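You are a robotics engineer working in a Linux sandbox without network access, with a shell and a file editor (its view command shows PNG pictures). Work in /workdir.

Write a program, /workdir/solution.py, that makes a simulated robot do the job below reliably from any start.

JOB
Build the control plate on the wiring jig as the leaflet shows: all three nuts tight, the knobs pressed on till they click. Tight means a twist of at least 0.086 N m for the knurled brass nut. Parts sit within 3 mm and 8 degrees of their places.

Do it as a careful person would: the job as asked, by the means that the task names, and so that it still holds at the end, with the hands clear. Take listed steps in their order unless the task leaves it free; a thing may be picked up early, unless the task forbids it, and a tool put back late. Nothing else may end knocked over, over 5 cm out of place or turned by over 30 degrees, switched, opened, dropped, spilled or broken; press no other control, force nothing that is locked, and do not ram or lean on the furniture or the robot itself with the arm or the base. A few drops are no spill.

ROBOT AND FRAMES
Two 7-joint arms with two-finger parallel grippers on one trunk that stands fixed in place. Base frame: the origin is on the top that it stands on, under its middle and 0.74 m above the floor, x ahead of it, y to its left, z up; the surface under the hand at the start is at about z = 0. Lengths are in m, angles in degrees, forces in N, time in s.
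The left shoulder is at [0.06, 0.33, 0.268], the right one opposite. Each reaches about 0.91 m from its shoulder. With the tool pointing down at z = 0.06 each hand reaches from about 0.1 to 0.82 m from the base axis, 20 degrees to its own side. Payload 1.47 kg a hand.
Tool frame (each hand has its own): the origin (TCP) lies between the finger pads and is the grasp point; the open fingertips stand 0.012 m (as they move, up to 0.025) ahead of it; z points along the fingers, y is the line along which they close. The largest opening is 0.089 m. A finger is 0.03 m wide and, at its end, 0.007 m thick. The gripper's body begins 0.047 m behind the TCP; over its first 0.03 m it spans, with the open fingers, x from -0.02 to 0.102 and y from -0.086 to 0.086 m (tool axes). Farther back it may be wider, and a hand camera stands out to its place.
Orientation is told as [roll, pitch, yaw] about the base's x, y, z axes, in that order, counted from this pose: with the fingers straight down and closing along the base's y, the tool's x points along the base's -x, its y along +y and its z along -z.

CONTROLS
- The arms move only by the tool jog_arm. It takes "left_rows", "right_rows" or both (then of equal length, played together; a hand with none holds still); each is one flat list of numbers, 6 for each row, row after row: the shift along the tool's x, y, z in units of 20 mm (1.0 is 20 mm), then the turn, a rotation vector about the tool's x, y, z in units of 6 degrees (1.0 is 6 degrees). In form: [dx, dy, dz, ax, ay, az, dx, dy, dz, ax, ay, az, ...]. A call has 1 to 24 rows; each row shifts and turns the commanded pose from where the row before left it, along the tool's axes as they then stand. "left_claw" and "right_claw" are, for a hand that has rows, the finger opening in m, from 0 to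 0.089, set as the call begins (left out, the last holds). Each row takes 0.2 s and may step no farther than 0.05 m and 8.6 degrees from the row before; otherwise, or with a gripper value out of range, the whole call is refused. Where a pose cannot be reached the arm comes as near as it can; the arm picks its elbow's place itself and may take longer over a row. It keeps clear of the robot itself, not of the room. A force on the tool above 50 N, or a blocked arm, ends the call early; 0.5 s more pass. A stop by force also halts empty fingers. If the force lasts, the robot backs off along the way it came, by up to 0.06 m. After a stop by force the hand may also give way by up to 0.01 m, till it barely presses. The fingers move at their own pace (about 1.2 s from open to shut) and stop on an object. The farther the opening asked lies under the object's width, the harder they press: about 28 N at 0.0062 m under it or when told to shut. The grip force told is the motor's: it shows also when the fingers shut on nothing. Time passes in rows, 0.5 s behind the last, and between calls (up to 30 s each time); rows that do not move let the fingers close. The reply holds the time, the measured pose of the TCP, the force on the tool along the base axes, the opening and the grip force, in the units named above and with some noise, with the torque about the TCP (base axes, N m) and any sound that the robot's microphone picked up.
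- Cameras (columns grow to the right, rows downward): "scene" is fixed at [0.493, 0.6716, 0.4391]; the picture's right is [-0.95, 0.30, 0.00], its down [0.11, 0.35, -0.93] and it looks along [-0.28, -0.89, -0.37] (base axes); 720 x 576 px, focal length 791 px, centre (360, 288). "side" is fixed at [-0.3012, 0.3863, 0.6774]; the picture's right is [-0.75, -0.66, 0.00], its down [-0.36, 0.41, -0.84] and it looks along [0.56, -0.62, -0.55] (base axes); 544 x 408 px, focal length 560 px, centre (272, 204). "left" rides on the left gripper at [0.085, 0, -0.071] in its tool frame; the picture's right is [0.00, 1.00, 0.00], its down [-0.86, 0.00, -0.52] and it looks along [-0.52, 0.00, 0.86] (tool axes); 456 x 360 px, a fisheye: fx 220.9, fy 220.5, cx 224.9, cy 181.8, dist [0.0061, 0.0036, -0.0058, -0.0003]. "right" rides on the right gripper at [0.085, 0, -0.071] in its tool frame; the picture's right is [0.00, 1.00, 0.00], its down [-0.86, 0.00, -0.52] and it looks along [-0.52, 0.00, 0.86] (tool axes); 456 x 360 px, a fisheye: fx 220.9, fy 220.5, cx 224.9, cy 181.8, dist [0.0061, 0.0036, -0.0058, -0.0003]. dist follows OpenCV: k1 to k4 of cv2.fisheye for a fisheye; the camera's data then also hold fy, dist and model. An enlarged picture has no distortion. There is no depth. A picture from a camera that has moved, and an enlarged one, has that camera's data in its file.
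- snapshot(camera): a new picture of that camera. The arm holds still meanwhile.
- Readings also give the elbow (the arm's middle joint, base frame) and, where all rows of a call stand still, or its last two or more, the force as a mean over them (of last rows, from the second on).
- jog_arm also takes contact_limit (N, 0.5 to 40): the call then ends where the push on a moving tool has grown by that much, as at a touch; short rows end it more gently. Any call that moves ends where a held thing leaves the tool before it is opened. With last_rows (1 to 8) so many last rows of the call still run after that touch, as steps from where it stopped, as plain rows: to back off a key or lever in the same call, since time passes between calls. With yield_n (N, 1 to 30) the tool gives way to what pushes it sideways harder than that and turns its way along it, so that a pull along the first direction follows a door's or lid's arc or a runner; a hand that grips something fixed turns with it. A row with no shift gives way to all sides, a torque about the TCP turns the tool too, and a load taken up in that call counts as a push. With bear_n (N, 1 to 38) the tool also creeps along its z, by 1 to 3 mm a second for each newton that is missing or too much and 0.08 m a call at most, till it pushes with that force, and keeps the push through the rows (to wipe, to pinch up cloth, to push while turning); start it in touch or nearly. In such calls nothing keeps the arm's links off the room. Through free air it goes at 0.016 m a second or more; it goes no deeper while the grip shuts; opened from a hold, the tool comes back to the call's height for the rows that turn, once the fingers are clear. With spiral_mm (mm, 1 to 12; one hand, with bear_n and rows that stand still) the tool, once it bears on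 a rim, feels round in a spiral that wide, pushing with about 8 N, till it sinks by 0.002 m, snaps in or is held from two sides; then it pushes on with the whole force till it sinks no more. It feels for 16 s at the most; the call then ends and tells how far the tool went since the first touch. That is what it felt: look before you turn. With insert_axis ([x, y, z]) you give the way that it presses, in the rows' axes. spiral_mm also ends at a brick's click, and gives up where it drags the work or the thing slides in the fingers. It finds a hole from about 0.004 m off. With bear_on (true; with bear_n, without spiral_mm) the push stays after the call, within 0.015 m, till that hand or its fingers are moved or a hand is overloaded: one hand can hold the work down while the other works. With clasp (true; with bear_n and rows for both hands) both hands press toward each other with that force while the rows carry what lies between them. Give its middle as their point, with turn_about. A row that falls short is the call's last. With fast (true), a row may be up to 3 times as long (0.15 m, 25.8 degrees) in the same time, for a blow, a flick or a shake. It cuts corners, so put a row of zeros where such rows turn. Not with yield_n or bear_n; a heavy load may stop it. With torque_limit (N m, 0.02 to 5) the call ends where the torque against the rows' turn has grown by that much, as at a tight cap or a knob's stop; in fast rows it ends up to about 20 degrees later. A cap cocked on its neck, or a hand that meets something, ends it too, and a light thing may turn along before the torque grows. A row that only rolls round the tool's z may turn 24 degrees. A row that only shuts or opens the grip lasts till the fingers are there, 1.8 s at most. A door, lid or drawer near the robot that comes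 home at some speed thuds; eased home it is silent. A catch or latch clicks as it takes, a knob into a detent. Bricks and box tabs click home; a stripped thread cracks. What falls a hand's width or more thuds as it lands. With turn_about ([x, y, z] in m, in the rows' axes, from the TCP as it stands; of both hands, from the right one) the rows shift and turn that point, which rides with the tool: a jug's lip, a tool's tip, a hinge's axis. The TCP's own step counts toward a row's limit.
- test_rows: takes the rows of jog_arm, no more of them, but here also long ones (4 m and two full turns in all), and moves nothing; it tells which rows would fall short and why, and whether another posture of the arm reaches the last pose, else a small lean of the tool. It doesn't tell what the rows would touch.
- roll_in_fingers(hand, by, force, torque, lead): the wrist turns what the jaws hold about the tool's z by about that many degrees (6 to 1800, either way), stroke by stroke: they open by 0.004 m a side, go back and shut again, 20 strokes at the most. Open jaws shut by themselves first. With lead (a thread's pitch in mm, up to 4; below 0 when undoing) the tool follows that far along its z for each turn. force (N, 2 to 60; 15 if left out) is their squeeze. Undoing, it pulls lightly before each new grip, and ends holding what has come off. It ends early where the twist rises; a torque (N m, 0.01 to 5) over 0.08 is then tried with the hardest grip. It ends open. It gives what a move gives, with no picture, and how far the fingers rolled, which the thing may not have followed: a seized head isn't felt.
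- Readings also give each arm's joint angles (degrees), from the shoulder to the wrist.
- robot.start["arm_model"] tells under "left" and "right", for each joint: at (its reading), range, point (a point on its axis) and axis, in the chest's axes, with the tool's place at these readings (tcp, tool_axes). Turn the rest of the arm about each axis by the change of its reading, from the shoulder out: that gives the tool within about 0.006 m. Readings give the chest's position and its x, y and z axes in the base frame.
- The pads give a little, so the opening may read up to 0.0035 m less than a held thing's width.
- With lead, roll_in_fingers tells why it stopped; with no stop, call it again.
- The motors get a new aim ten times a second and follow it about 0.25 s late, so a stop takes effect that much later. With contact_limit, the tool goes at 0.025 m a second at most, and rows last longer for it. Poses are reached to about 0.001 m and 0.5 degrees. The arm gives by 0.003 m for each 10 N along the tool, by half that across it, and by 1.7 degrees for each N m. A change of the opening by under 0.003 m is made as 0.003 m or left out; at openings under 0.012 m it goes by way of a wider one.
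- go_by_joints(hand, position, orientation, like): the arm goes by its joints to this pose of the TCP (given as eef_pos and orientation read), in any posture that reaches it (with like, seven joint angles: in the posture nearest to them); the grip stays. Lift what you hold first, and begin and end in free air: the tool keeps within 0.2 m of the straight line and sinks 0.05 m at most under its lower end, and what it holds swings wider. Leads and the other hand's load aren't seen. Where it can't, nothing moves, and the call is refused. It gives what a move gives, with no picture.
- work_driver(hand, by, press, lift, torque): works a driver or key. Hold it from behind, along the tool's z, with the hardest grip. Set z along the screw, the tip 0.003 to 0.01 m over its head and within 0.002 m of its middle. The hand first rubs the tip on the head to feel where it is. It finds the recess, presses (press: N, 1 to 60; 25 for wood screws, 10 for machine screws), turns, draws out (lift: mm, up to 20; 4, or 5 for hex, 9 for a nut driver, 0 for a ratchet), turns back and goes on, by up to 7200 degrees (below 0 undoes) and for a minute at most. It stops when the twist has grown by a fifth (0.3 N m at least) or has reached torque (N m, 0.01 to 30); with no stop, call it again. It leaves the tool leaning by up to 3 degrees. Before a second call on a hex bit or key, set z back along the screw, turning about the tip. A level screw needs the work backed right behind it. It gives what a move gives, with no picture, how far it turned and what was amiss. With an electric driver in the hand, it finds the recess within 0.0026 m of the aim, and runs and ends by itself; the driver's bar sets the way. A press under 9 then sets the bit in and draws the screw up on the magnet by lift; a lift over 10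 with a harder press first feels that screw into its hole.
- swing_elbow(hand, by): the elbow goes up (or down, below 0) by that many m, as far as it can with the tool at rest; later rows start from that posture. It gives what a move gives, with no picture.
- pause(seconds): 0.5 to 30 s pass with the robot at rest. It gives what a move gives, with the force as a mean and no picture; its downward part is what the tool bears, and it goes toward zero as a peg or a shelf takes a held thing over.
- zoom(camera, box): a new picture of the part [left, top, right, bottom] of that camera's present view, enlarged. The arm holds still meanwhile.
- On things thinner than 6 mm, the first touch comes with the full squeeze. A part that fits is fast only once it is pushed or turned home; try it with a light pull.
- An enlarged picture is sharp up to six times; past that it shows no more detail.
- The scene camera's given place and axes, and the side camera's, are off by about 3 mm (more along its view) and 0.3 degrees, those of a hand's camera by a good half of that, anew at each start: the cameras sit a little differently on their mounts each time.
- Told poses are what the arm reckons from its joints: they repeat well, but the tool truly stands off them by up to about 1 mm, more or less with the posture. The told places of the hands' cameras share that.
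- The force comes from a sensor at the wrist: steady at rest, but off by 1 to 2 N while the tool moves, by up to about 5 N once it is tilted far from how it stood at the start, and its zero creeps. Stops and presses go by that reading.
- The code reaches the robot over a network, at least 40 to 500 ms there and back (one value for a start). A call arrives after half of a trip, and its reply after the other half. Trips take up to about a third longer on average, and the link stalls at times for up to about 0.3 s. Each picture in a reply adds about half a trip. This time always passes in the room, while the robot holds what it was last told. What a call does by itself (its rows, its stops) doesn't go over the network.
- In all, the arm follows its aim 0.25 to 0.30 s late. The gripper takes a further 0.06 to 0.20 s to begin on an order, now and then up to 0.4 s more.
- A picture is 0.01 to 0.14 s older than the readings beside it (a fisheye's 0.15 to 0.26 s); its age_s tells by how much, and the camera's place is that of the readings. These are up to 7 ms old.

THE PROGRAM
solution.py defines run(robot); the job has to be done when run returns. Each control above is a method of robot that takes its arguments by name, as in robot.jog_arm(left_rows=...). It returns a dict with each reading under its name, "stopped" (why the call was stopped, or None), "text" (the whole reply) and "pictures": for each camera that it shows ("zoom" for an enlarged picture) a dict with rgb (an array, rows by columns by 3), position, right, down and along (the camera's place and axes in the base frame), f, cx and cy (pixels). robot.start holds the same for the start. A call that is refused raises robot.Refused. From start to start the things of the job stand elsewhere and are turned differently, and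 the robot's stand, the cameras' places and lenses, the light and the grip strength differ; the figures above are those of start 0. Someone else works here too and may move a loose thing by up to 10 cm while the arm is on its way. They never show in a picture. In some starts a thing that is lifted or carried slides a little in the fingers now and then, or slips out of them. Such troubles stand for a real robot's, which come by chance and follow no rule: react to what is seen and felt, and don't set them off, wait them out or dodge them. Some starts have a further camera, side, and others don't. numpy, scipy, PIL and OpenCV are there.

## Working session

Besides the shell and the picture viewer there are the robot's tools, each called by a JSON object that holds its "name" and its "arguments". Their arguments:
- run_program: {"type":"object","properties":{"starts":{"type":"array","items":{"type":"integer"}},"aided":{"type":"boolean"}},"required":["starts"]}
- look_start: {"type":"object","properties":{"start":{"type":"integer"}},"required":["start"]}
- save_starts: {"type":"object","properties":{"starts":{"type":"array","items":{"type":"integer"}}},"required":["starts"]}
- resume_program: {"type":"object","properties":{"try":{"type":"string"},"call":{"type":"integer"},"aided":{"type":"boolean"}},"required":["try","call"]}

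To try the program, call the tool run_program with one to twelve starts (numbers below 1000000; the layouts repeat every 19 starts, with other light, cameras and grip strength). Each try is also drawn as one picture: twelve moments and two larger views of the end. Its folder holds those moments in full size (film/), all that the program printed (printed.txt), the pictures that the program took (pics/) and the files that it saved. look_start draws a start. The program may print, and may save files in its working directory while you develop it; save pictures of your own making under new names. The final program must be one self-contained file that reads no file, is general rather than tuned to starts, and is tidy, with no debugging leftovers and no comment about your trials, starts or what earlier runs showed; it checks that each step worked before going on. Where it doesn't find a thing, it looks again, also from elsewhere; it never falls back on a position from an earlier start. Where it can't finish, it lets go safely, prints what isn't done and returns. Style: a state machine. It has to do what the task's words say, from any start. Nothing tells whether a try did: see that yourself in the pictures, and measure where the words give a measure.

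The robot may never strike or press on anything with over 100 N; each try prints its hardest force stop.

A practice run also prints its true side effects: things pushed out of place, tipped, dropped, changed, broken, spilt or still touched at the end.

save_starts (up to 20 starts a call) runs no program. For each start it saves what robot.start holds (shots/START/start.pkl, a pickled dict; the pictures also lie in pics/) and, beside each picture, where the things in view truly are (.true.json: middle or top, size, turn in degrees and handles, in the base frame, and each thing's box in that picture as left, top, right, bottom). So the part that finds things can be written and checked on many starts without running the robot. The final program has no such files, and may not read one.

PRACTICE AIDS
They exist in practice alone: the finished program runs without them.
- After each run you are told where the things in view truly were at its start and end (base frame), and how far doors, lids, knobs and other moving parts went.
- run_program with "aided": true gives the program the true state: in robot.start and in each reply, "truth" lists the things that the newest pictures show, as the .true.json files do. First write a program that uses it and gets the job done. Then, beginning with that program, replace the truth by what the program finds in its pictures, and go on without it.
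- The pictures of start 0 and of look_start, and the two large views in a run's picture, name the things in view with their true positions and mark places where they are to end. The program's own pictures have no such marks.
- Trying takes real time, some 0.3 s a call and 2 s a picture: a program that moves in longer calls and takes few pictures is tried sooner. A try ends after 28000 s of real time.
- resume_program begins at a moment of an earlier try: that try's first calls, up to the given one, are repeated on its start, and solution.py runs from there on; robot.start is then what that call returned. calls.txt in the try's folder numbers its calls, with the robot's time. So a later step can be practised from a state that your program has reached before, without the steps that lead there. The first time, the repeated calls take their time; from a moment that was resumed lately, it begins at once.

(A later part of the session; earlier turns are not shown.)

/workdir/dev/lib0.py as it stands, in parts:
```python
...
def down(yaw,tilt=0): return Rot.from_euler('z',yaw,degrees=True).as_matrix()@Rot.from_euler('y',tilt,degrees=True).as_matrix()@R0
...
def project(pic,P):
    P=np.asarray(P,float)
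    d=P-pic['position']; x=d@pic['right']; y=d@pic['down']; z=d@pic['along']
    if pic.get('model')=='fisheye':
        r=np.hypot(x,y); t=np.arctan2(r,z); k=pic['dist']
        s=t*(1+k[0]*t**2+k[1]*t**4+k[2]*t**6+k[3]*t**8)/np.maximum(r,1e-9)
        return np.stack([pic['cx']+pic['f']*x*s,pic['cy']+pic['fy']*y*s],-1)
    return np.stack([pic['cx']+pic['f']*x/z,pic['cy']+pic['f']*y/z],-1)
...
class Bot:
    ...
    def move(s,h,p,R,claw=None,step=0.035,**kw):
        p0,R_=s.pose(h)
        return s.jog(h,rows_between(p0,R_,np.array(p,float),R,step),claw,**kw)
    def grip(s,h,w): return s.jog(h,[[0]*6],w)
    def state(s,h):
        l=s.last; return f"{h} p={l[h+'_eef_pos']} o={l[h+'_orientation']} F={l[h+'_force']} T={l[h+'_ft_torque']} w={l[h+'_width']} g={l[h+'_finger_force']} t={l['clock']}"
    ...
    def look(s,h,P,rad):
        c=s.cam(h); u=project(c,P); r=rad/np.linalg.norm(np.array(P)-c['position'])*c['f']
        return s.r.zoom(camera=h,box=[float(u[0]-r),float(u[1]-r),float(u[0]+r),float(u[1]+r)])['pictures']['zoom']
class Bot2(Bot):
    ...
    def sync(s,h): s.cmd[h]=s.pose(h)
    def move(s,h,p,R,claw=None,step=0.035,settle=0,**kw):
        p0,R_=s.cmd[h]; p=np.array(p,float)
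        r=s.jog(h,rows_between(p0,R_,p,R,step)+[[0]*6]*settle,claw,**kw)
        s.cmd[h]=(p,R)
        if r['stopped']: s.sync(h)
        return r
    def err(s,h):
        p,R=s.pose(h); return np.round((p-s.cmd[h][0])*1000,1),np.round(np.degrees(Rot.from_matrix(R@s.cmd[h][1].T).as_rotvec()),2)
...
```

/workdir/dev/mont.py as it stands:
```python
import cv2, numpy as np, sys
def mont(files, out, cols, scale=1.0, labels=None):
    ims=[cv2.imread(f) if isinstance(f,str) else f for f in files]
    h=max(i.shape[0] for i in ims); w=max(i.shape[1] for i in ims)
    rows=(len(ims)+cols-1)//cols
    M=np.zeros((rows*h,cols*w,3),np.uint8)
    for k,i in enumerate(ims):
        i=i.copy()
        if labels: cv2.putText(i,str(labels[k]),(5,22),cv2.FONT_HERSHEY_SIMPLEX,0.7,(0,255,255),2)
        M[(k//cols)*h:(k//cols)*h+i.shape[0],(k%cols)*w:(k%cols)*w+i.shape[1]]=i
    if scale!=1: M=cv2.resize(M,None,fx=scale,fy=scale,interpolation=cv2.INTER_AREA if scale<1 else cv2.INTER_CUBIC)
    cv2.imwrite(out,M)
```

View /workdir/view/m1.png

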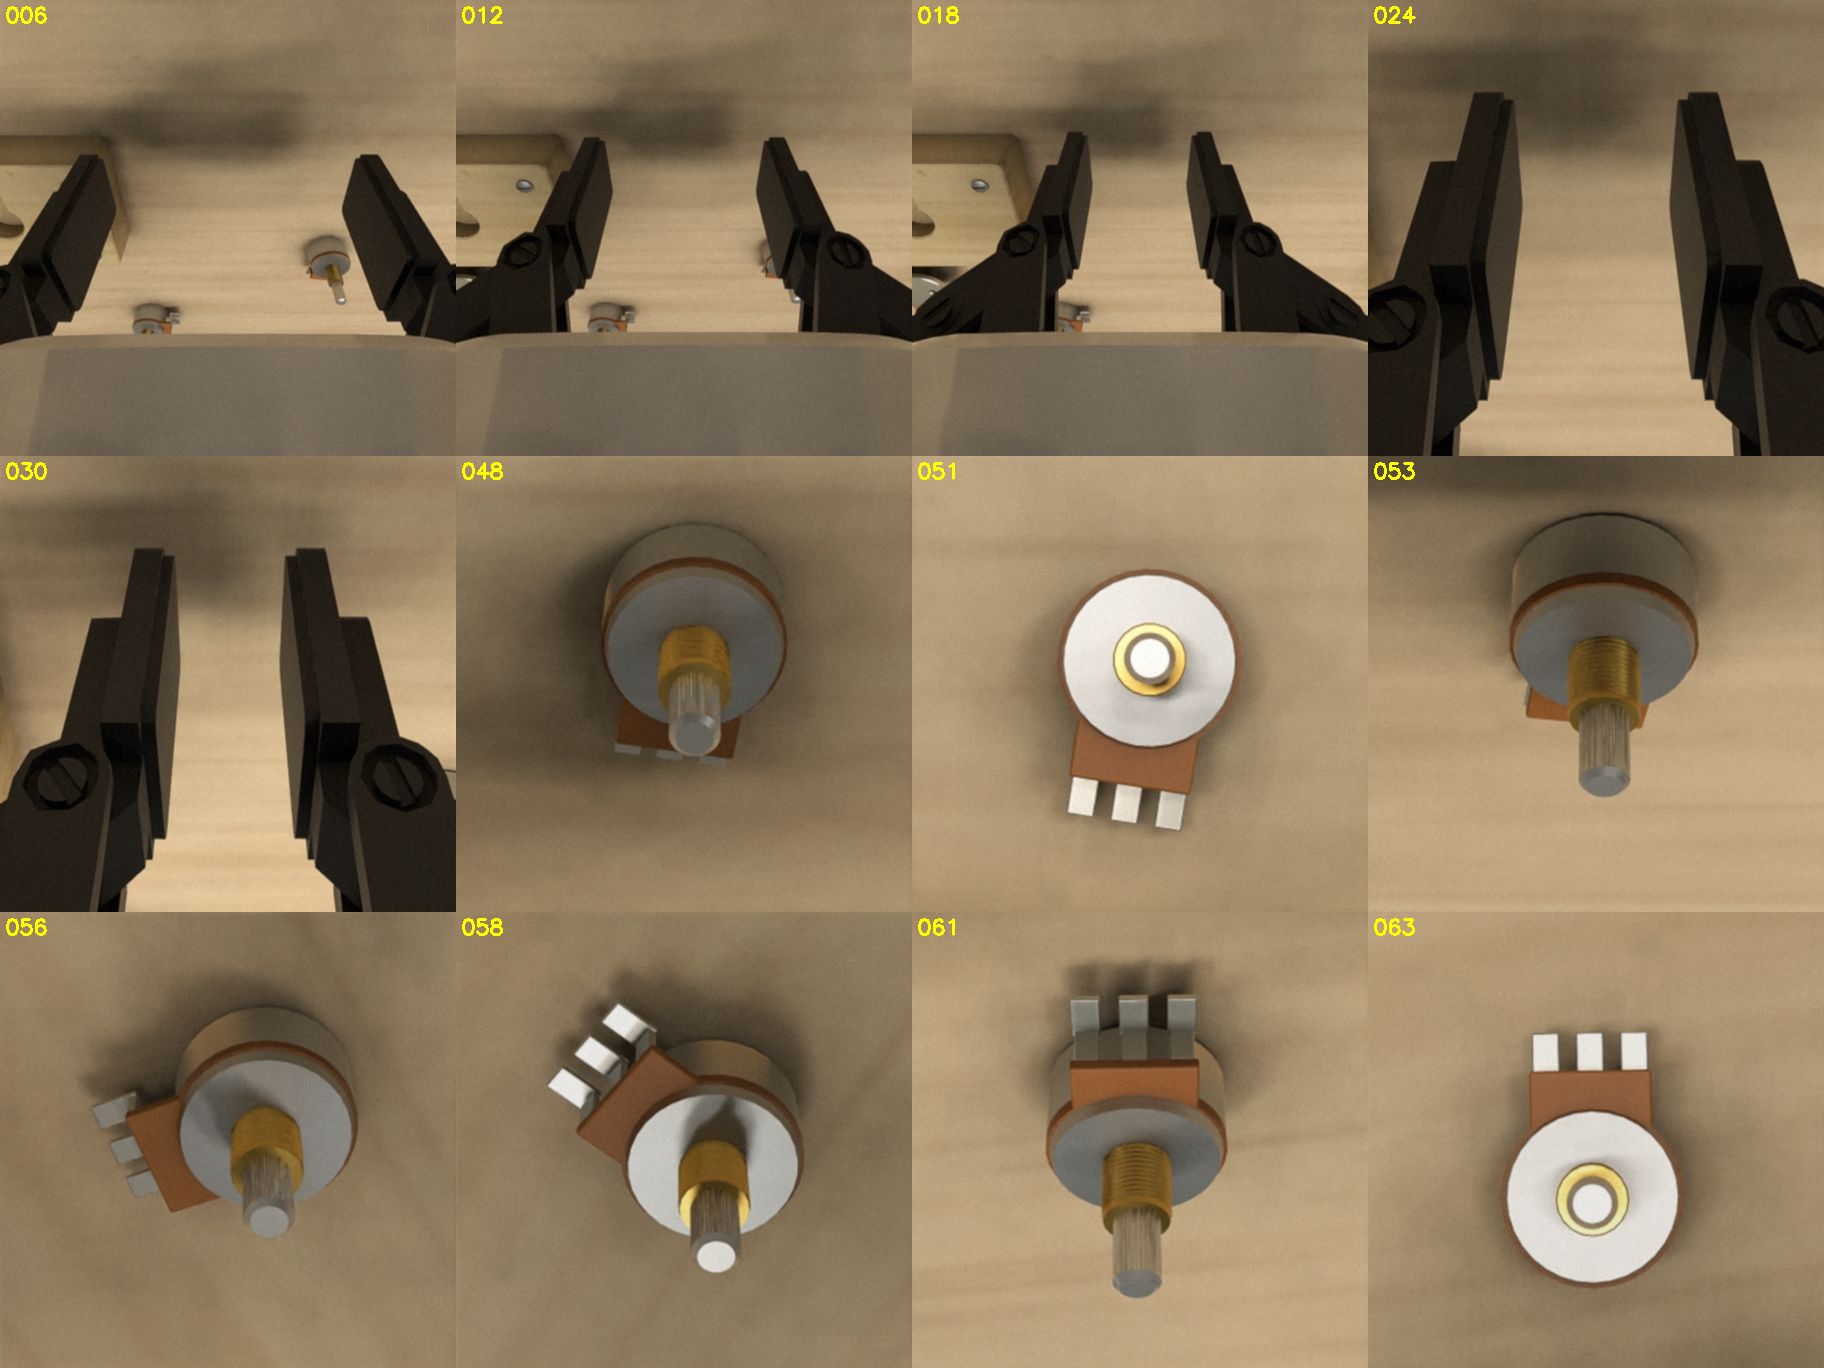

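View /workdir/view/m2.png

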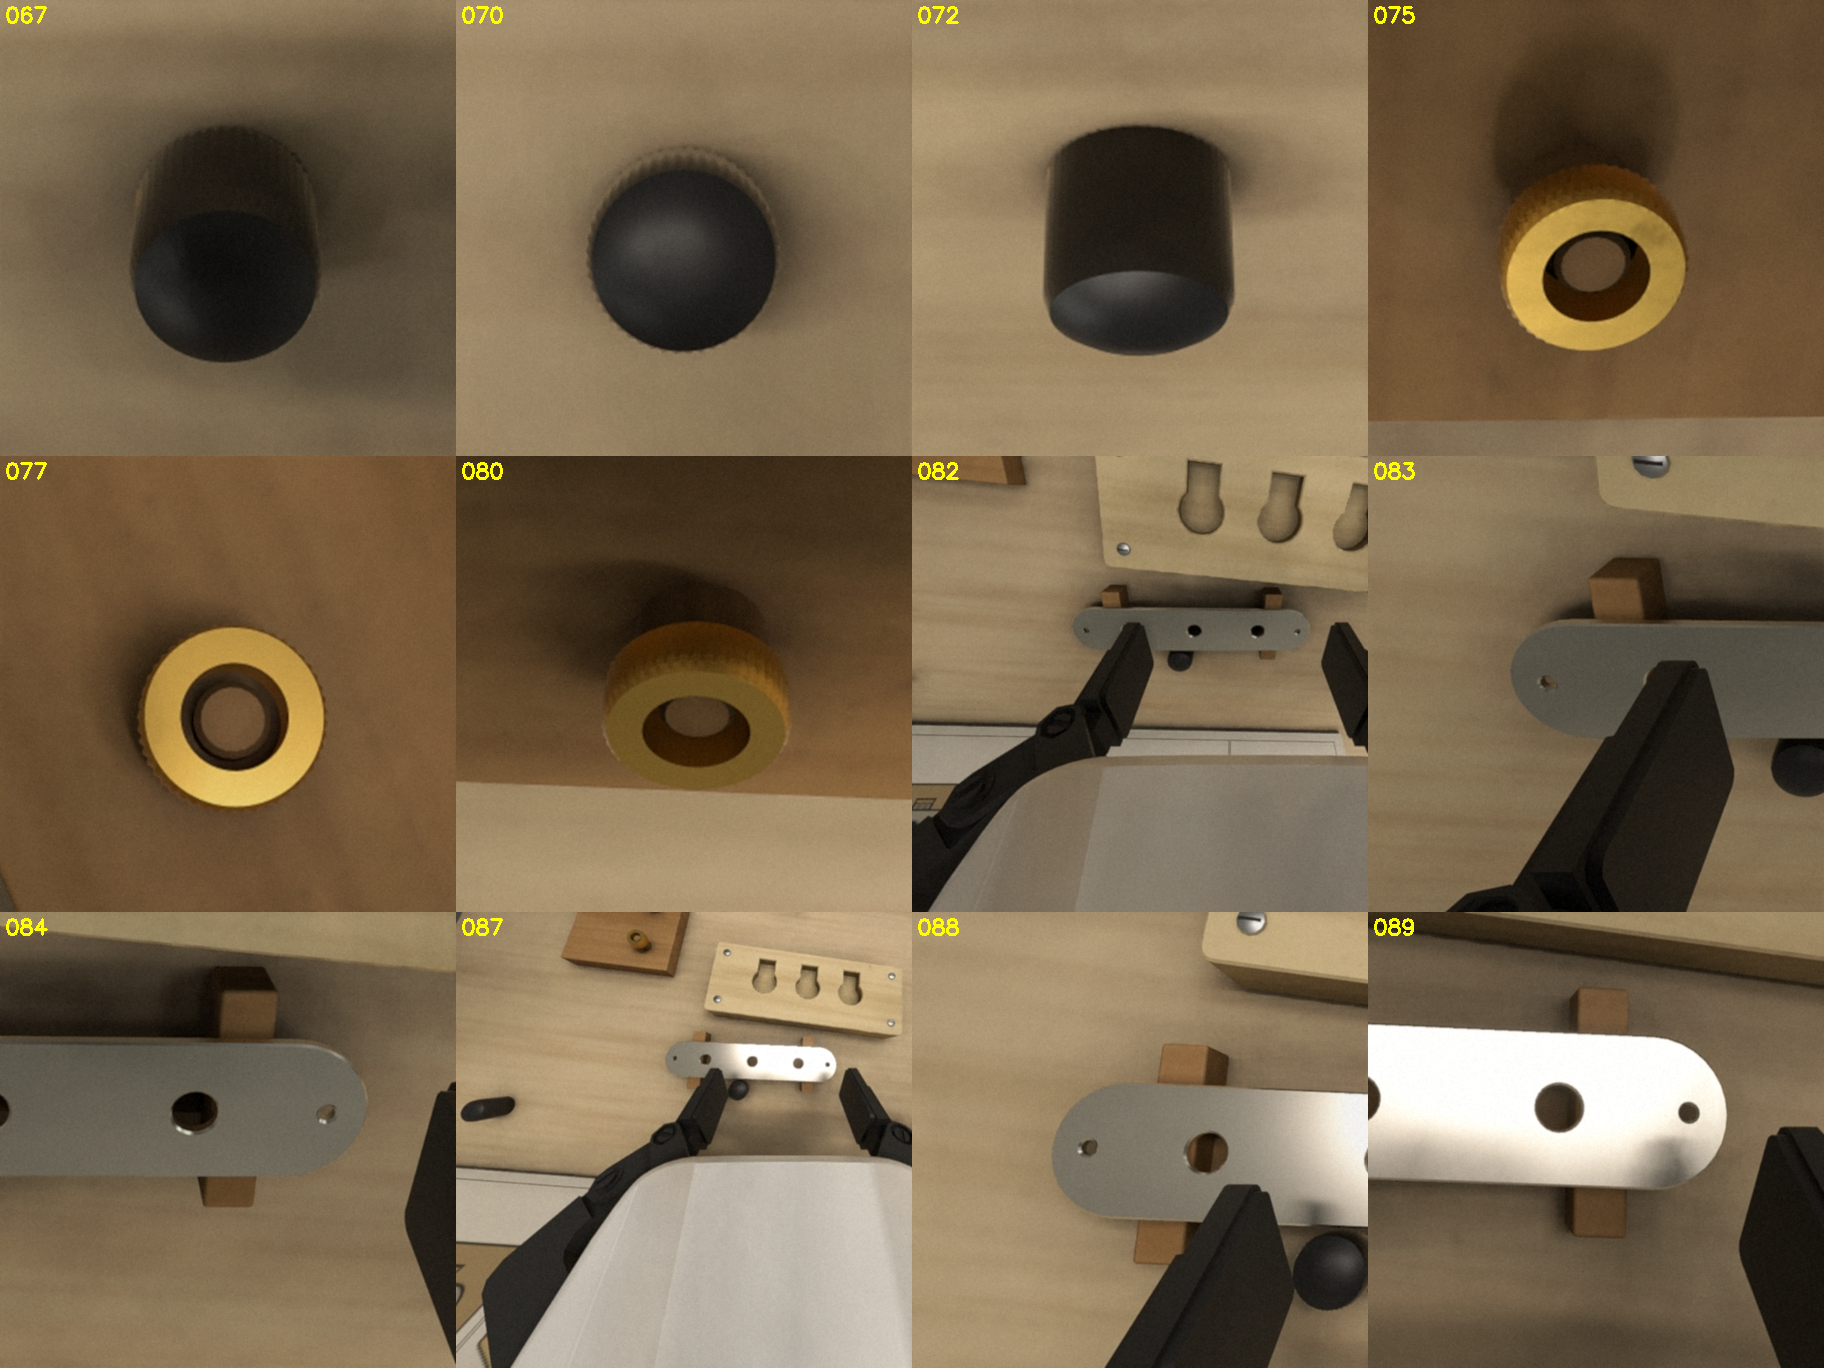

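```bash
cd /workdir; cat > dev/meas.py <<'E'
"""Dimension measuring by multi-view edge fitting (development only)."""
import numpy as np, cv2, json, glob
from scipy.spatial.transform import Rotation as Rot
from scipy.optimize import least_squares
from scipy.ndimage import map_coordinates
from mont import mont
CAMR=np.array([[0,1,0],[-0.8553,0,-0.5183],[-0.5183,0,0.8553]])
def load(f):
    d=json.load(open(f.replace('.png','.json'))); d['bgr']=cv2.imread(f)
    d['R']=np.array([d['right'],d['down'],d['along']]); d['p']=np.array(d['position'])*1000
    L=np.log(cv2.GaussianBlur(d['bgr'].astype(np.float32),(0,0),1.0)+25)
    d['gx']=cv2.Sobel(L,-1,1,0)/8; d['gy']=cv2.Sobel(L,-1,0,1)/8
    return d
def cam(v,he):
    R=Rot.from_rotvec(np.radians(he[3:])).as_matrix()@v['R']
    return v['p']+v['R'].T@CAMR@he[:3],R
def proj(v,he,P):
    p,R=cam(v,he); q=(P-p)@R.T
    return np.stack([v['cx']-.5+v['f']*q[:,0]/q[:,2],v['cy']-.5+v['f']*q[:,1]/q[:,2]],1)
def circ(r,z,c=(0,0),a0=0,a1=360,n=40):
    a=np.radians(np.linspace(a0,a1,n,endpoint=False)+(a1-a0)/n/2)
    return np.stack([c[0]+r*np.cos(a),c[1]+r*np.sin(a),z+0*a],1),np.stack([-np.sin(a),np.cos(a),0*a],1)
def seg(a,b,n=10):
    a=np.array(a,float);b=np.array(b,float);t=(np.arange(n)+.5)[:,None]/n
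    return a+t*(b-a),np.tile((b-a)/np.linalg.norm(b-a),(n,1))
def sil(r,z0,z1,eye,n=6):
    d=np.hypot(*eye[:2]); a=np.arctan2(eye[1],eye[0]); b=np.arccos(min(1,r/d))
    return [seg([r*np.cos(a+s*b),r*np.sin(a+s*b),z0],[r*np.cos(a+s*b),r*np.sin(a+s*b),z1],n) for s in(-1,1)]
def hidden(P,eye,solids):
    t=np.linspace(0.25,40,160)[None,:,None]; d=eye-P; d/=np.linalg.norm(d,axis=1)[:,None]
    Q=P[:,None]+t*d[:,None]; H=np.zeros(len(P),bool); e=0.12
    for s in solids:
        if len(s)==3: H|=((np.hypot(Q[...,0],Q[...,1])<s[0]-e)&(Q[...,2]>s[1]+e)&(Q[...,2]<s[2]-e)).any(1)
        else: H|=((Q>np.array(s[0])+e)&(Q<np.array(s[1])-e)).all(2).any(1)
    return H
def solve(views,model,par,sig,sched=(14,8,5,3,2,2),draw='../view/m1.png',cols=4):
    names=list(sig); x0=np.array([par[k] for k in names],float); S=np.array([sig[k] for k in names]); x=x0.copy()
    def get(x,i):
        v=views[i]; d=dict(par); d.update(zip(names,x)); he=np.array([d.get('he%d'%k,0) for k in range(6)],float)
        R=Rot.from_euler('z',d['yaw'],degrees=True).as_matrix(); t=np.array([d['x']+d.get('dx%d'%i,0),d['y']+d.get('dy%d'%i,0),d.get('z',0)+d.get('dz%d'%i,0)])
        eye=R.T@(cam(v,he)[0]-t); E,solids=model(d,eye)
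        P=np.concatenate([e[0] for e in E]);T=np.concatenate([e[1] for e in E])
        return P,T,R,t,he,eye,solids
    for reach in sched:
        C=[]
        for i,v in enumerate(views):
            P,T,R,t,he,eye,solids=get(x,i); u=proj(v,he,P@R.T+t); n=proj(v,he,(P+T*.1)@R.T+t)-u; ln=np.linalg.norm(n,axis=1); n=np.stack([-n[:,1],n[:,0]],1)/ln[:,None]
            ok=~hidden(P,eye,solids)&(u>5).all(1)&(u<v['bgr'].shape[1::-1]-np.array(5)).all(1)
            s=np.arange(-reach,reach+.01,.25); q=u[:,None]+s[None,:,None]*n[:,None]; mx,my=q[...,0].astype(np.float32),q[...,1].astype(np.float32)
            g=np.linalg.norm(cv2.remap(v['gx'],mx,my,cv2.INTER_CUBIC)*n[:,0,None,None]+cv2.remap(v['gy'],mx,my,cv2.INTER_CUBIC)*n[:,1,None,None],axis=2)
            pk=np.zeros_like(g); pk[:,1:-1]=np.where((g[:,1:-1]>=g[:,:-2])&(g[:,1:-1]>=g[:,2:]),g[:,1:-1],0)
            k=np.argmax(np.sqrt(pk)*np.exp(-.5*(s/reach*1.2)**2),1); m=pk[np.arange(len(k)),k]
            C.append((u+s[k][:,None]*n,n,ok*np.clip((m-0.02)/0.04,0,1),ok))
        def res(x):
            o=[]
            for i,v in enumerate(views):
                P,T,R,t,he,eye,_=get(x,i); q,n,w,_=C[i]; o.append(((proj(v,he,P@R.T+t)-q)*n).sum(1)*w)
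            r=np.concatenate(o); c=max(reach/4,.5); return np.concatenate([np.sign(r)*c*np.sqrt(np.log1p((r/c)**2)),(x-x0)/S*2])
        x=least_squares(res,x,x_scale=S,max_nfev=8,diff_step=None).x
    r=res(x); print('rms',np.sqrt((r**2).sum()/sum((c[2]>0).sum() for c in C)))
    ims=[]
    for i,v in enumerate(views):
        P,T,R,t,he,eye,solids=get(x,i); u=proj(v,he,P@R.T+t); im=v['bgr'].copy()
        for a,ok,w in zip(u,C[i][3],C[i][2]):
            if ok: cv2.circle(im,(int(a[0]*16),int(a[1]*16)),16,(0,255,0) if w>0 else (0,0,255),-1,cv2.LINE_AA,4)
        ims.append(im)
    mont(ims[:8],draw,cols)
    d=dict(par); d.update(zip(names,x)); print({k:round(float(d[k]),2) for k in names}); return d
E
cat > dev/m_jig.py <<'E'
from meas import *
V=[load(f) for f in sorted(glob.glob('../runs/004_start0/pics/*_zoom.png'))]+[load(f) for f in sorted(glob.glob('../runs/005_start0/pics/*_zoom.png'))[-16:]]
def jig(d,eye):
    E=[];H=d['H'];h=H-d['ch'];a=np.degrees(np.arcsin(d['sw']/d['r'])); x0=d['r']*np.cos(np.radians(a))
    for k in(-1,0,1):
        y=k*d['pitch']; E+=[circ(d['r'],h,(0,y),a+3,357-a),seg([x0+1,y-d['sw'],h],[d['sl']-1,y-d['sw'],h]),seg([x0+1,y+d['sw'],h],[d['sl']-1,y+d['sw'],h]),seg([d['sl'],y-d['sw']+1,h],[d['sl'],y+d['sw']-1,h])]
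    for sx in(-1,1):
        E+=[seg([sx*d['W']+d['ox'],-90,H],[sx*d['W']+d['ox'],90,H],30),seg([-30,sx*d['L'],H],[30,sx*d['L'],H],14)]
        for sy in(-1,1): E.append(circ(d['sr'],H+d['sz'],(sx*d['sx']+d['ox'],sy*d['sy']),n=20))
    return E,[]
par=dict(x=307,y=-66,yaw=180,H=22,ch=0.7,r=12.5,sw=9,sl=25,pitch=45,W=38,L=100,ox=0,sx=26,sy=88,sr=4,sz=0.3,**{'he%d'%k:0 for k in range(6)})
d=solve([V[1],V[5],V[9]],jig,par,dict(x=10,y=10,yaw=3,H=3),sched=(14,8,5,3))
sig=dict(x=10,y=10,yaw=3,H=3,r=1,sw=1,sl=2,pitch=2,W=2,L=2,ox=1,sx=2,sy=2,sr=1,he0=2,he1=2,he2=2,he3=.2,he4=.2,he5=.2)
d=solve([V[1],V[5],V[9],V[0],V[12],V[16],V[20],V[24]],jig,d,sig,sched=(6,4,3,2))
for i in range(len(V)):
    for a in 'xyz': d['d%s%d'%(a,i)]=0; sig['d%s%d'%(a,i)]=0.15
d=solve(V,jig,d,sig,sched=(8,5,3,2))
E
cd dev; time python3 m_jig.py | cut -c1-900
```

```text
rms 0.8063766830312562
{'x': 305.58, 'y': -69.31, 'yaw': 180.16, 'H': 17.59}
rms 0.39117814728751016
{'x': 306.2, 'y': -69.31, 'yaw': 180.12, 'H': 16.22, 'r': 13.04, 'sw': 9.06, 'sl': 25.73, 'pitch': 46.01, 'W': 38.79, 'L': 102.17, 'ox': -0.05, 'sx': 26.85, 'sy': 90.8, 'sr': 3.55, 'he0': 2.22, 'he1': -0.58, 'he2': -2.45, 'he3': -0.34, 'he4': -0.15, 'he5': 0.16}
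rms 0.37720961861273417
{'x': 305.89, 'y': -69.53, 'yaw': 180.05, 'H': 21.24, 'r': 12.58, 'sw': 8.64, 'sl': 24.89, 'pitch': 44.92, 'W': 37.88, 'L': 99.39, 'ox': -0.03, 'sx': 26.13, 'sy': 88.28, 'sr': 3.57, 'he0': 2.4, 'he1': -0.44, 'he2': -1.53, 'he3': -0.15, 'he4': -0.13, 'he5': 0.04, 'dx0': -0.08, 'dy0': -0.14, 'dz0': 0.0, 'dx1': 0.02, 'dy1': -0.01, 'dz1': -0.03, 'dx2': -0.06, 'dy2': 0.02, 'dz2': -0.03, 'dx3': 0.02, 'dy3': -0.08, 'dz3': -0.02, 'dx4': -0.01, 'dy4': -0.1, 'dz4': -0.01, 'dx5': -0.12, 'dy5': 0.14, 'dz5': -0.03, 'dx6': -0.03, 'dy6': 0.17, 'dz6': -0.03, 'dx7': -0.02, 'dy7': 0.15, 'dz7': 0.01, 'dx8': -0.05, 'dy8': 0.15, 'dz8': 0.05, 'dx9': 0.01, 'dy9': 0.03, 'dz9': -0.02, 'dx10': 0.17, 'dy10': -0.01, 'dz10': -0.02, 'dx11': 0.19, 'dy11': -0.02, 'dz11': -0.01, 'dx12': 0.18, 'dy12': 0.0, 'dz12': 0.01, 'dx13': -0.01, 'dy13': 0.04, 'dz13': -0.02, 'dx14': 0.04, 'dy14': -0.03, 'dz14': 0.04, 'dx15': 0.02, '
real	0m42.854s
user	0m51.062s
sys	0m0.344s
```

View /workdir/view/m1.png

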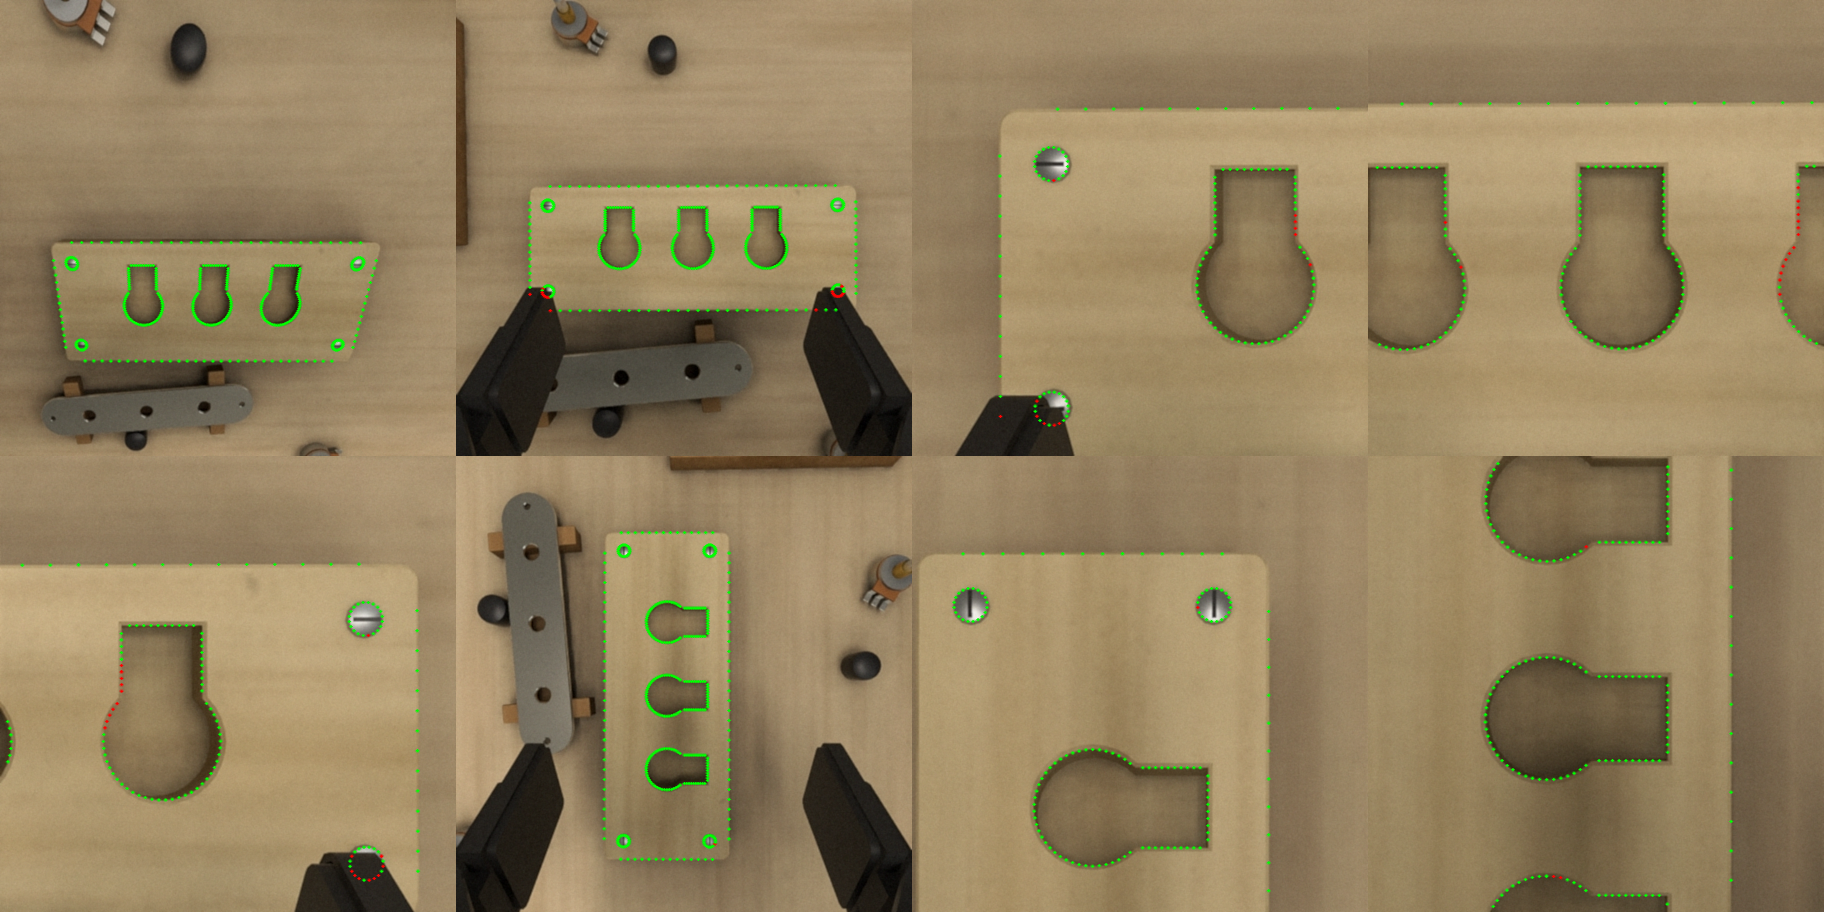

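```bash
cd /workdir; cat > dev/m_pot.py <<'E'
from meas import *
import sys
L=lambda *n:[load('../runs/005_start0/pics/%03d_zoom.png'%i) for i in n]
he=dict(zip(['he%d'%k for k in range(6)],[2.4,-0.44,-1.53,-0.15,-0.13,0.04]))
V=L(48,51,53,56,58,61,63)
def pot(d,eye):
    E=[circ(d['rb'],0.2),circ(d['rr'],d['z1']),circ(d['rr'],d['z2']),circ(d['rt'],d['z3']),circ(d['ru'],d['z3'],n=16),circ(d['ru'],d['z4'],n=16),circ(d['rs']-d['cs'],d['z5'],n=16)]
    E+=sil(d['rb'],1,d['z1']-1,eye)+sil(d['ru'],d['z3']+1,d['z4']-1,eye)+sil(d['rs'],d['z4']+1,d['z5']-1,eye)
    w,l=d['tw'],d['tl']
    E+=[seg([10.5,s*w,d['z2']],[l,s*w,d['z2']],6) for s in(-1,1)]+[seg([l,-w,d['z2']],[l,w,d['z2']],12)]
    for k in(-1,0,1):
        y=k*d['lp'];h=d['lw']
        E+=[seg([d['ll'],y-h,d['lz']],[d['ll'],y+h,d['lz']],4)]+[seg([l+.5,y+s*h,d['lz']],[d['ll'],y+s*h,d['lz']],4) for s in(-1,1)]
    return E,[(d['rb'],0,d['z1']),(d['rr'],d['z1'],d['z2']),(d['rt'],d['z2'],d['z3']),(d['ru'],0,d['z4']),(d['rs'],0,d['z5']-.6),([0,-w,d['z1']],[l,w,d['z2']])]
par=dict(x=362,y=151,yaw=-9,rb=12,rr=12.1,z1=10,z2=11.5,rt=11.5,z3=13.5,ru=4.75,z4=23,rs=3,cs=.6,z5=34,tw=8,tl=17,lp=5.8,lw=1.7,ll=22.5,lz=4,**he)
par['x']=357
d=solve(V,pot,par,dict(x=10,y=10,yaw=5),sched=(20,14,8,5))
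sig=dict(x=1,y=1,yaw=1,rb=.5,rr=.5,z1=1,z2=1,rt=.5,z3=1,ru=.5,z4=1,rs=.5,cs=.3,z5=1,tw=1,tl=1,lp=.5,lw=.5,ll=1,lz=2)
for i in range(len(V)):
    for a in 'xyz': d['d%s%d'%(a,i)]=0; sig['d%s%d'%(a,i)]=0.1
d=solve(V,pot,d,sig,sched=(10,8,6,4,3,2))
E
cd dev; time python3 m_pot.py | cut -c1-600
```

```text
rms 1.3472038513422373
{'x': 357.67, 'y': 152.53, 'yaw': -8.4}
rms 0.5607314929647885
{'x': 357.97, 'y': 152.53, 'yaw': -9.07, 'rb': 12.02, 'rr': 11.27, 'z1': 8.58, 'z2': 11.15, 'rt': 11.04, 'z3': 13.37, 'ru': 4.39, 'z4': 23.08, 'rs': 3.0, 'cs': 0.75, 'z5': 32.93, 'tw': 8.05, 'tl': 16.43, 'lp': 5.98, 'lw': 1.76, 'll': 21.85, 'lz': 4.94, 'dx0': -0.16, 'dy0': -0.23, 'dz0': -0.08, 'dx1': -0.15, 'dy1': 0.06, 'dz1': -0.01, 'dx2': 0.06, 'dy2': -0.22, 'dz2': 0.07, 'dx3': 0.2, 'dy3': -0.05, 'dz3': 0.03, 'dx4': -0.0, 'dy4': 0.02, 'dz4': 0.01, 'dx5': 0.07, 'dy5': 0.22, 'dz5': -0.04, 'dx6': -0.02, 'dy6': 0.19, 'dz6': -0.0}
real	0m7.845s
user	0m12.429s
sys	0m0.064s
```

View /workdir/view/m1.png

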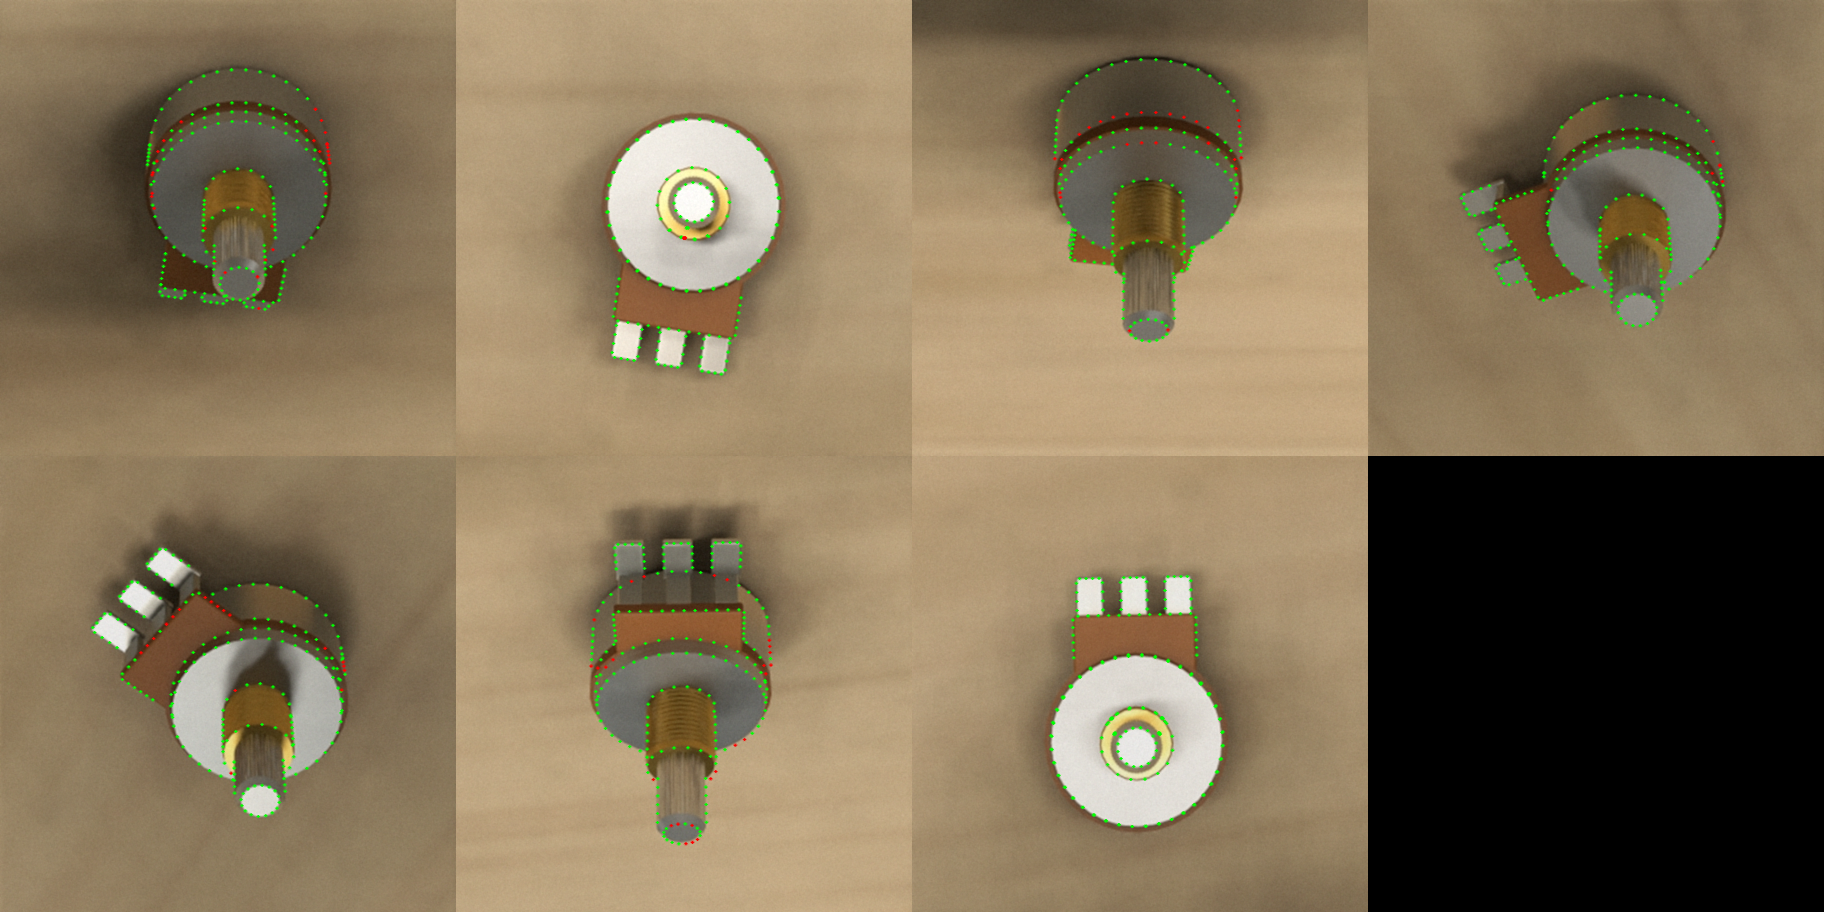

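```bash
cd /workdir; cat > dev/m_rest.py <<'E'
from meas import *
L=lambda *n:[load('../runs/005_start0/pics/%03d_zoom.png'%i) for i in n]
he=dict(zip(['he%d'%k for k in range(6)],[2.4,-0.44,-0.8,-0.15,-0.13,0.04]))
def free(V,d,sig,s=.15):
    for i in range(len(V)):
        for a in 'xyz': d['d%s%d'%(a,i)]=0; sig['d%s%d'%(a,i)]=s
def nut(d,eye):
    return [circ(d['rt'],d['zt']),circ(d['ri'],d['zt']),circ(d['ro'],d['zb'])],[(d['ro']-.1,d['zb'],d['zt']-.3)]
V=L(75,77,80); par=dict(x=279,y=-249,yaw=0,rt=7.5,ri=4.5,ro=8,zt=27,zb=21,**he)
d=solve(V,nut,par,dict(x=5,y=5),sched=(30,20,14,8),draw='/tmp/a.png',cols=3); sig=dict(x=1,y=1,rt=.5,ri=.5,ro=.5,zt=1,zb=1);free(V,d,sig)
solve(V,nut,d,sig,sched=(10,8,5,3),draw='/tmp/a.png',cols=3)
def knob(d,eye):
    return [circ(d['rt'],d['zt']),circ(d['ro'],0.2)]+sil(d['ro'],1,14,eye),[(d['ro']-.3,0,d['zt']-1)]
V=L(67,70,72); par=dict(x=180,y=-89,yaw=0,rt=8.5,ro=9.2,zt=16,**he)
d=solve(V,knob,par,dict(x=5,y=5),sched=(30,20,14,8),draw='/tmp/b.png',cols=3); sig=dict(x=1,y=1,rt=.5,ro=.5,zt=1);free(V,d,sig)
solve(V,knob,d,sig,sched=(10,8,5,3),draw='/tmp/b.png',cols=3)
def plate(d,eye):
    z=d['zt'];l=d['L']-d['w']
    return [circ(d['rh'],z,(k*d['pitch'],0),n=24) for k in(-1,0,1)]+[circ(d['rs'],z,(k*d['ps'],0),n=12) for k in(-1,1)]+[circ(d['w'],z,(l,0),-90,90),circ(d['w'],z,(-l,0),90,270)]+[seg([-l,s*d['w'],z],[l,s*d['w'],z],40) for s in(-1,1)],[]
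V=L(83,84,88,89,92,93); par=dict(x=387,y=-115,yaw=95,zt=16.5,L=83,w=17,rh=5.2,rs=2,ps=74,pitch=45,**he)
d=solve(V,plate,par,dict(x=5,y=5,yaw=2),sched=(14,8,5),draw='/tmp/c.png',cols=3); sig=dict(x=1,y=1,yaw=1,zt=1,L=1,w=1,rh=.5,rs=.5,ps=2,pitch=1);free(V,d,sig)
solve(V,plate,d,sig,sched=(10,8,5,3,2),draw='/tmp/c.png',cols=3)
cv2.imwrite('../view/m1.png',cv2.resize(np.vstack([cv2.imread('/tmp/%s.png'%k) for k in 'abc']),None,fx=.8,fy=.8,interpolation=cv2.INTER_AREA))
E
cd dev; time python3 m_rest.py | cut -c1-220
cd ..; python3 - <<'E'
import re
s=open('dev/lib0.py').read()
s=s.replace("        if r['stopped']: s.sync(h)\n","        e,a=s.err(h)\n        if r['stopped'] or np.linalg.norm(e)>2 or np.linalg.norm(a)>1: s.sync(h); print('sync',e,a)\n")
open('dev/lib0.py','w').write(s)
E
cat > solution.py <<'E'
import sys; sys.path.insert(0,'/workdir/dev')
from lib0 import *
def run(robot):
    b=Bot2(robot); h='left'
    def probe(x,y,z,name,yaw=0):
        b.move(h,[x,y,z+0.04],down(yaw),claw=0.0,settle=4)
        b.move(h,[x,y,z+0.015],down(yaw),step=0.002,contact_limit=2); print(name,round(b.last[h+'_eef_pos'][2]*1000-24.7,1),b.state(h))
        b.move(h,[x,y,0.09],down(yaw))
    b.move(h,[0.33,0.0,0.15],down(0))
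    probe(0.306,0.07,0,'table'); probe(0.306,-0.145,0.022,'jig'); probe(0.300,-0.0695,0.012,'floor'); probe(0.358,0.1525,0.034,'pot')
    probe(0.388,-0.135,0.016,'plate'); probe(0.26,-0.30,0.014,'board'); probe(0.279,-0.249,0.027,'nut'); probe(0.18,-0.089,0.018,'knob')
    for (x,y,tab,k) in ((0.358,0.1525,-9,1),(0.4385,0.0305,88,0),(0.160,-0.1483,60,-1)):
        yaw={1:171,0:268,-1:150}[k]; put=(yaw+180-tab)%360; put=put-360 if put>310 else put
        b.move(h,[0.3,0,0.15],down(90),claw=0.03); b.move(h,[x,y,0.15],down(yaw))
        b.move(h,[x,y,0.0405],down(yaw),settle=2); print(b.err(h))
        b.look(h,np.array([x,y,0.015]),0.03)
        b.grip(h,0.0); print('grip',b.state(h))
        b.move(h,[x,y,0.10],down(yaw)); b.move(h,[0.3,0,0.15],down(90 if k!=0 else 130))
        T=np.array([0.3059,-0.0695+0.045*k,0.0405+0.022+0.006]); b.move(h,T+[0,0,0.03],down(put));b.move(h,T,down(put),settle=2); print(b.err(h))
        b.look(h,T-[0,0,0.035],0.035)
        b.move(h,T-[0,0,0.03],down(put),step=0.003,contact_limit=4); print('down',b.state(h))
        b.grip(h,0.03); b.move(h,T+[0,0,0.04],down(put)); b.look(h,T-[0,0,0.045],0.035)
E
```

```text
rms 2.0050578880907897
{'x': 279.98, 'y': -248.71}
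rms 0.5471241511706455
{'x': 280.32, 'y': -248.49, 'rt': 8.02, 'ri': 4.77, 'ro': 7.93, 'zt': 26.34, 'zb': 20.17, 'dx0': 0.15, 'dy0': 0.16, 'dz0': 0.08, 'dx1': -0.04, 'dy1': -0.22, 'dz1': 0.03, 'dx2': -0.11, 'dy2': 0.06, 'dz2': -0.14}
rms 1.9530496205315249
{'x': 181.63, 'y': -88.33}
rms 0.7631114079273396
{'x': 181.25, 'y': -88.36, 'rt': 8.77, 'ro': 9.34, 'zt': 15.21, 'dx0': 0.05, 'dy0': -0.05, 'dz0': -0.03, 'dx1': -0.14, 'dy1': -0.0, 'dz1': 0.04, 'dx2': 0.08, 'dy2': 0.05, 'dz2': -0.15}
rms 1.374545322111114
{'x': 386.8, 'y': -115.6, 'yaw': 94.97}
rms 0.45436800504612046
{'x': 387.33, 'y': -114.67, 'yaw': 94.97, 'zt': 15.29, 'L': 82.41, 'w': 16.89, 'rh': 4.92, 'rs': 1.89, 'ps': 73.45, 'pitch': 44.62, 'dx0': 0.06, 'dy0': -0.0, 'dz0': 0.05, 'dx1': 0.05, 'dy1': -0.02, 'dz1': 0.02, 'dx2': -0
real	0m2.943s
user	0m4.613s
sys	0m0.076s
```

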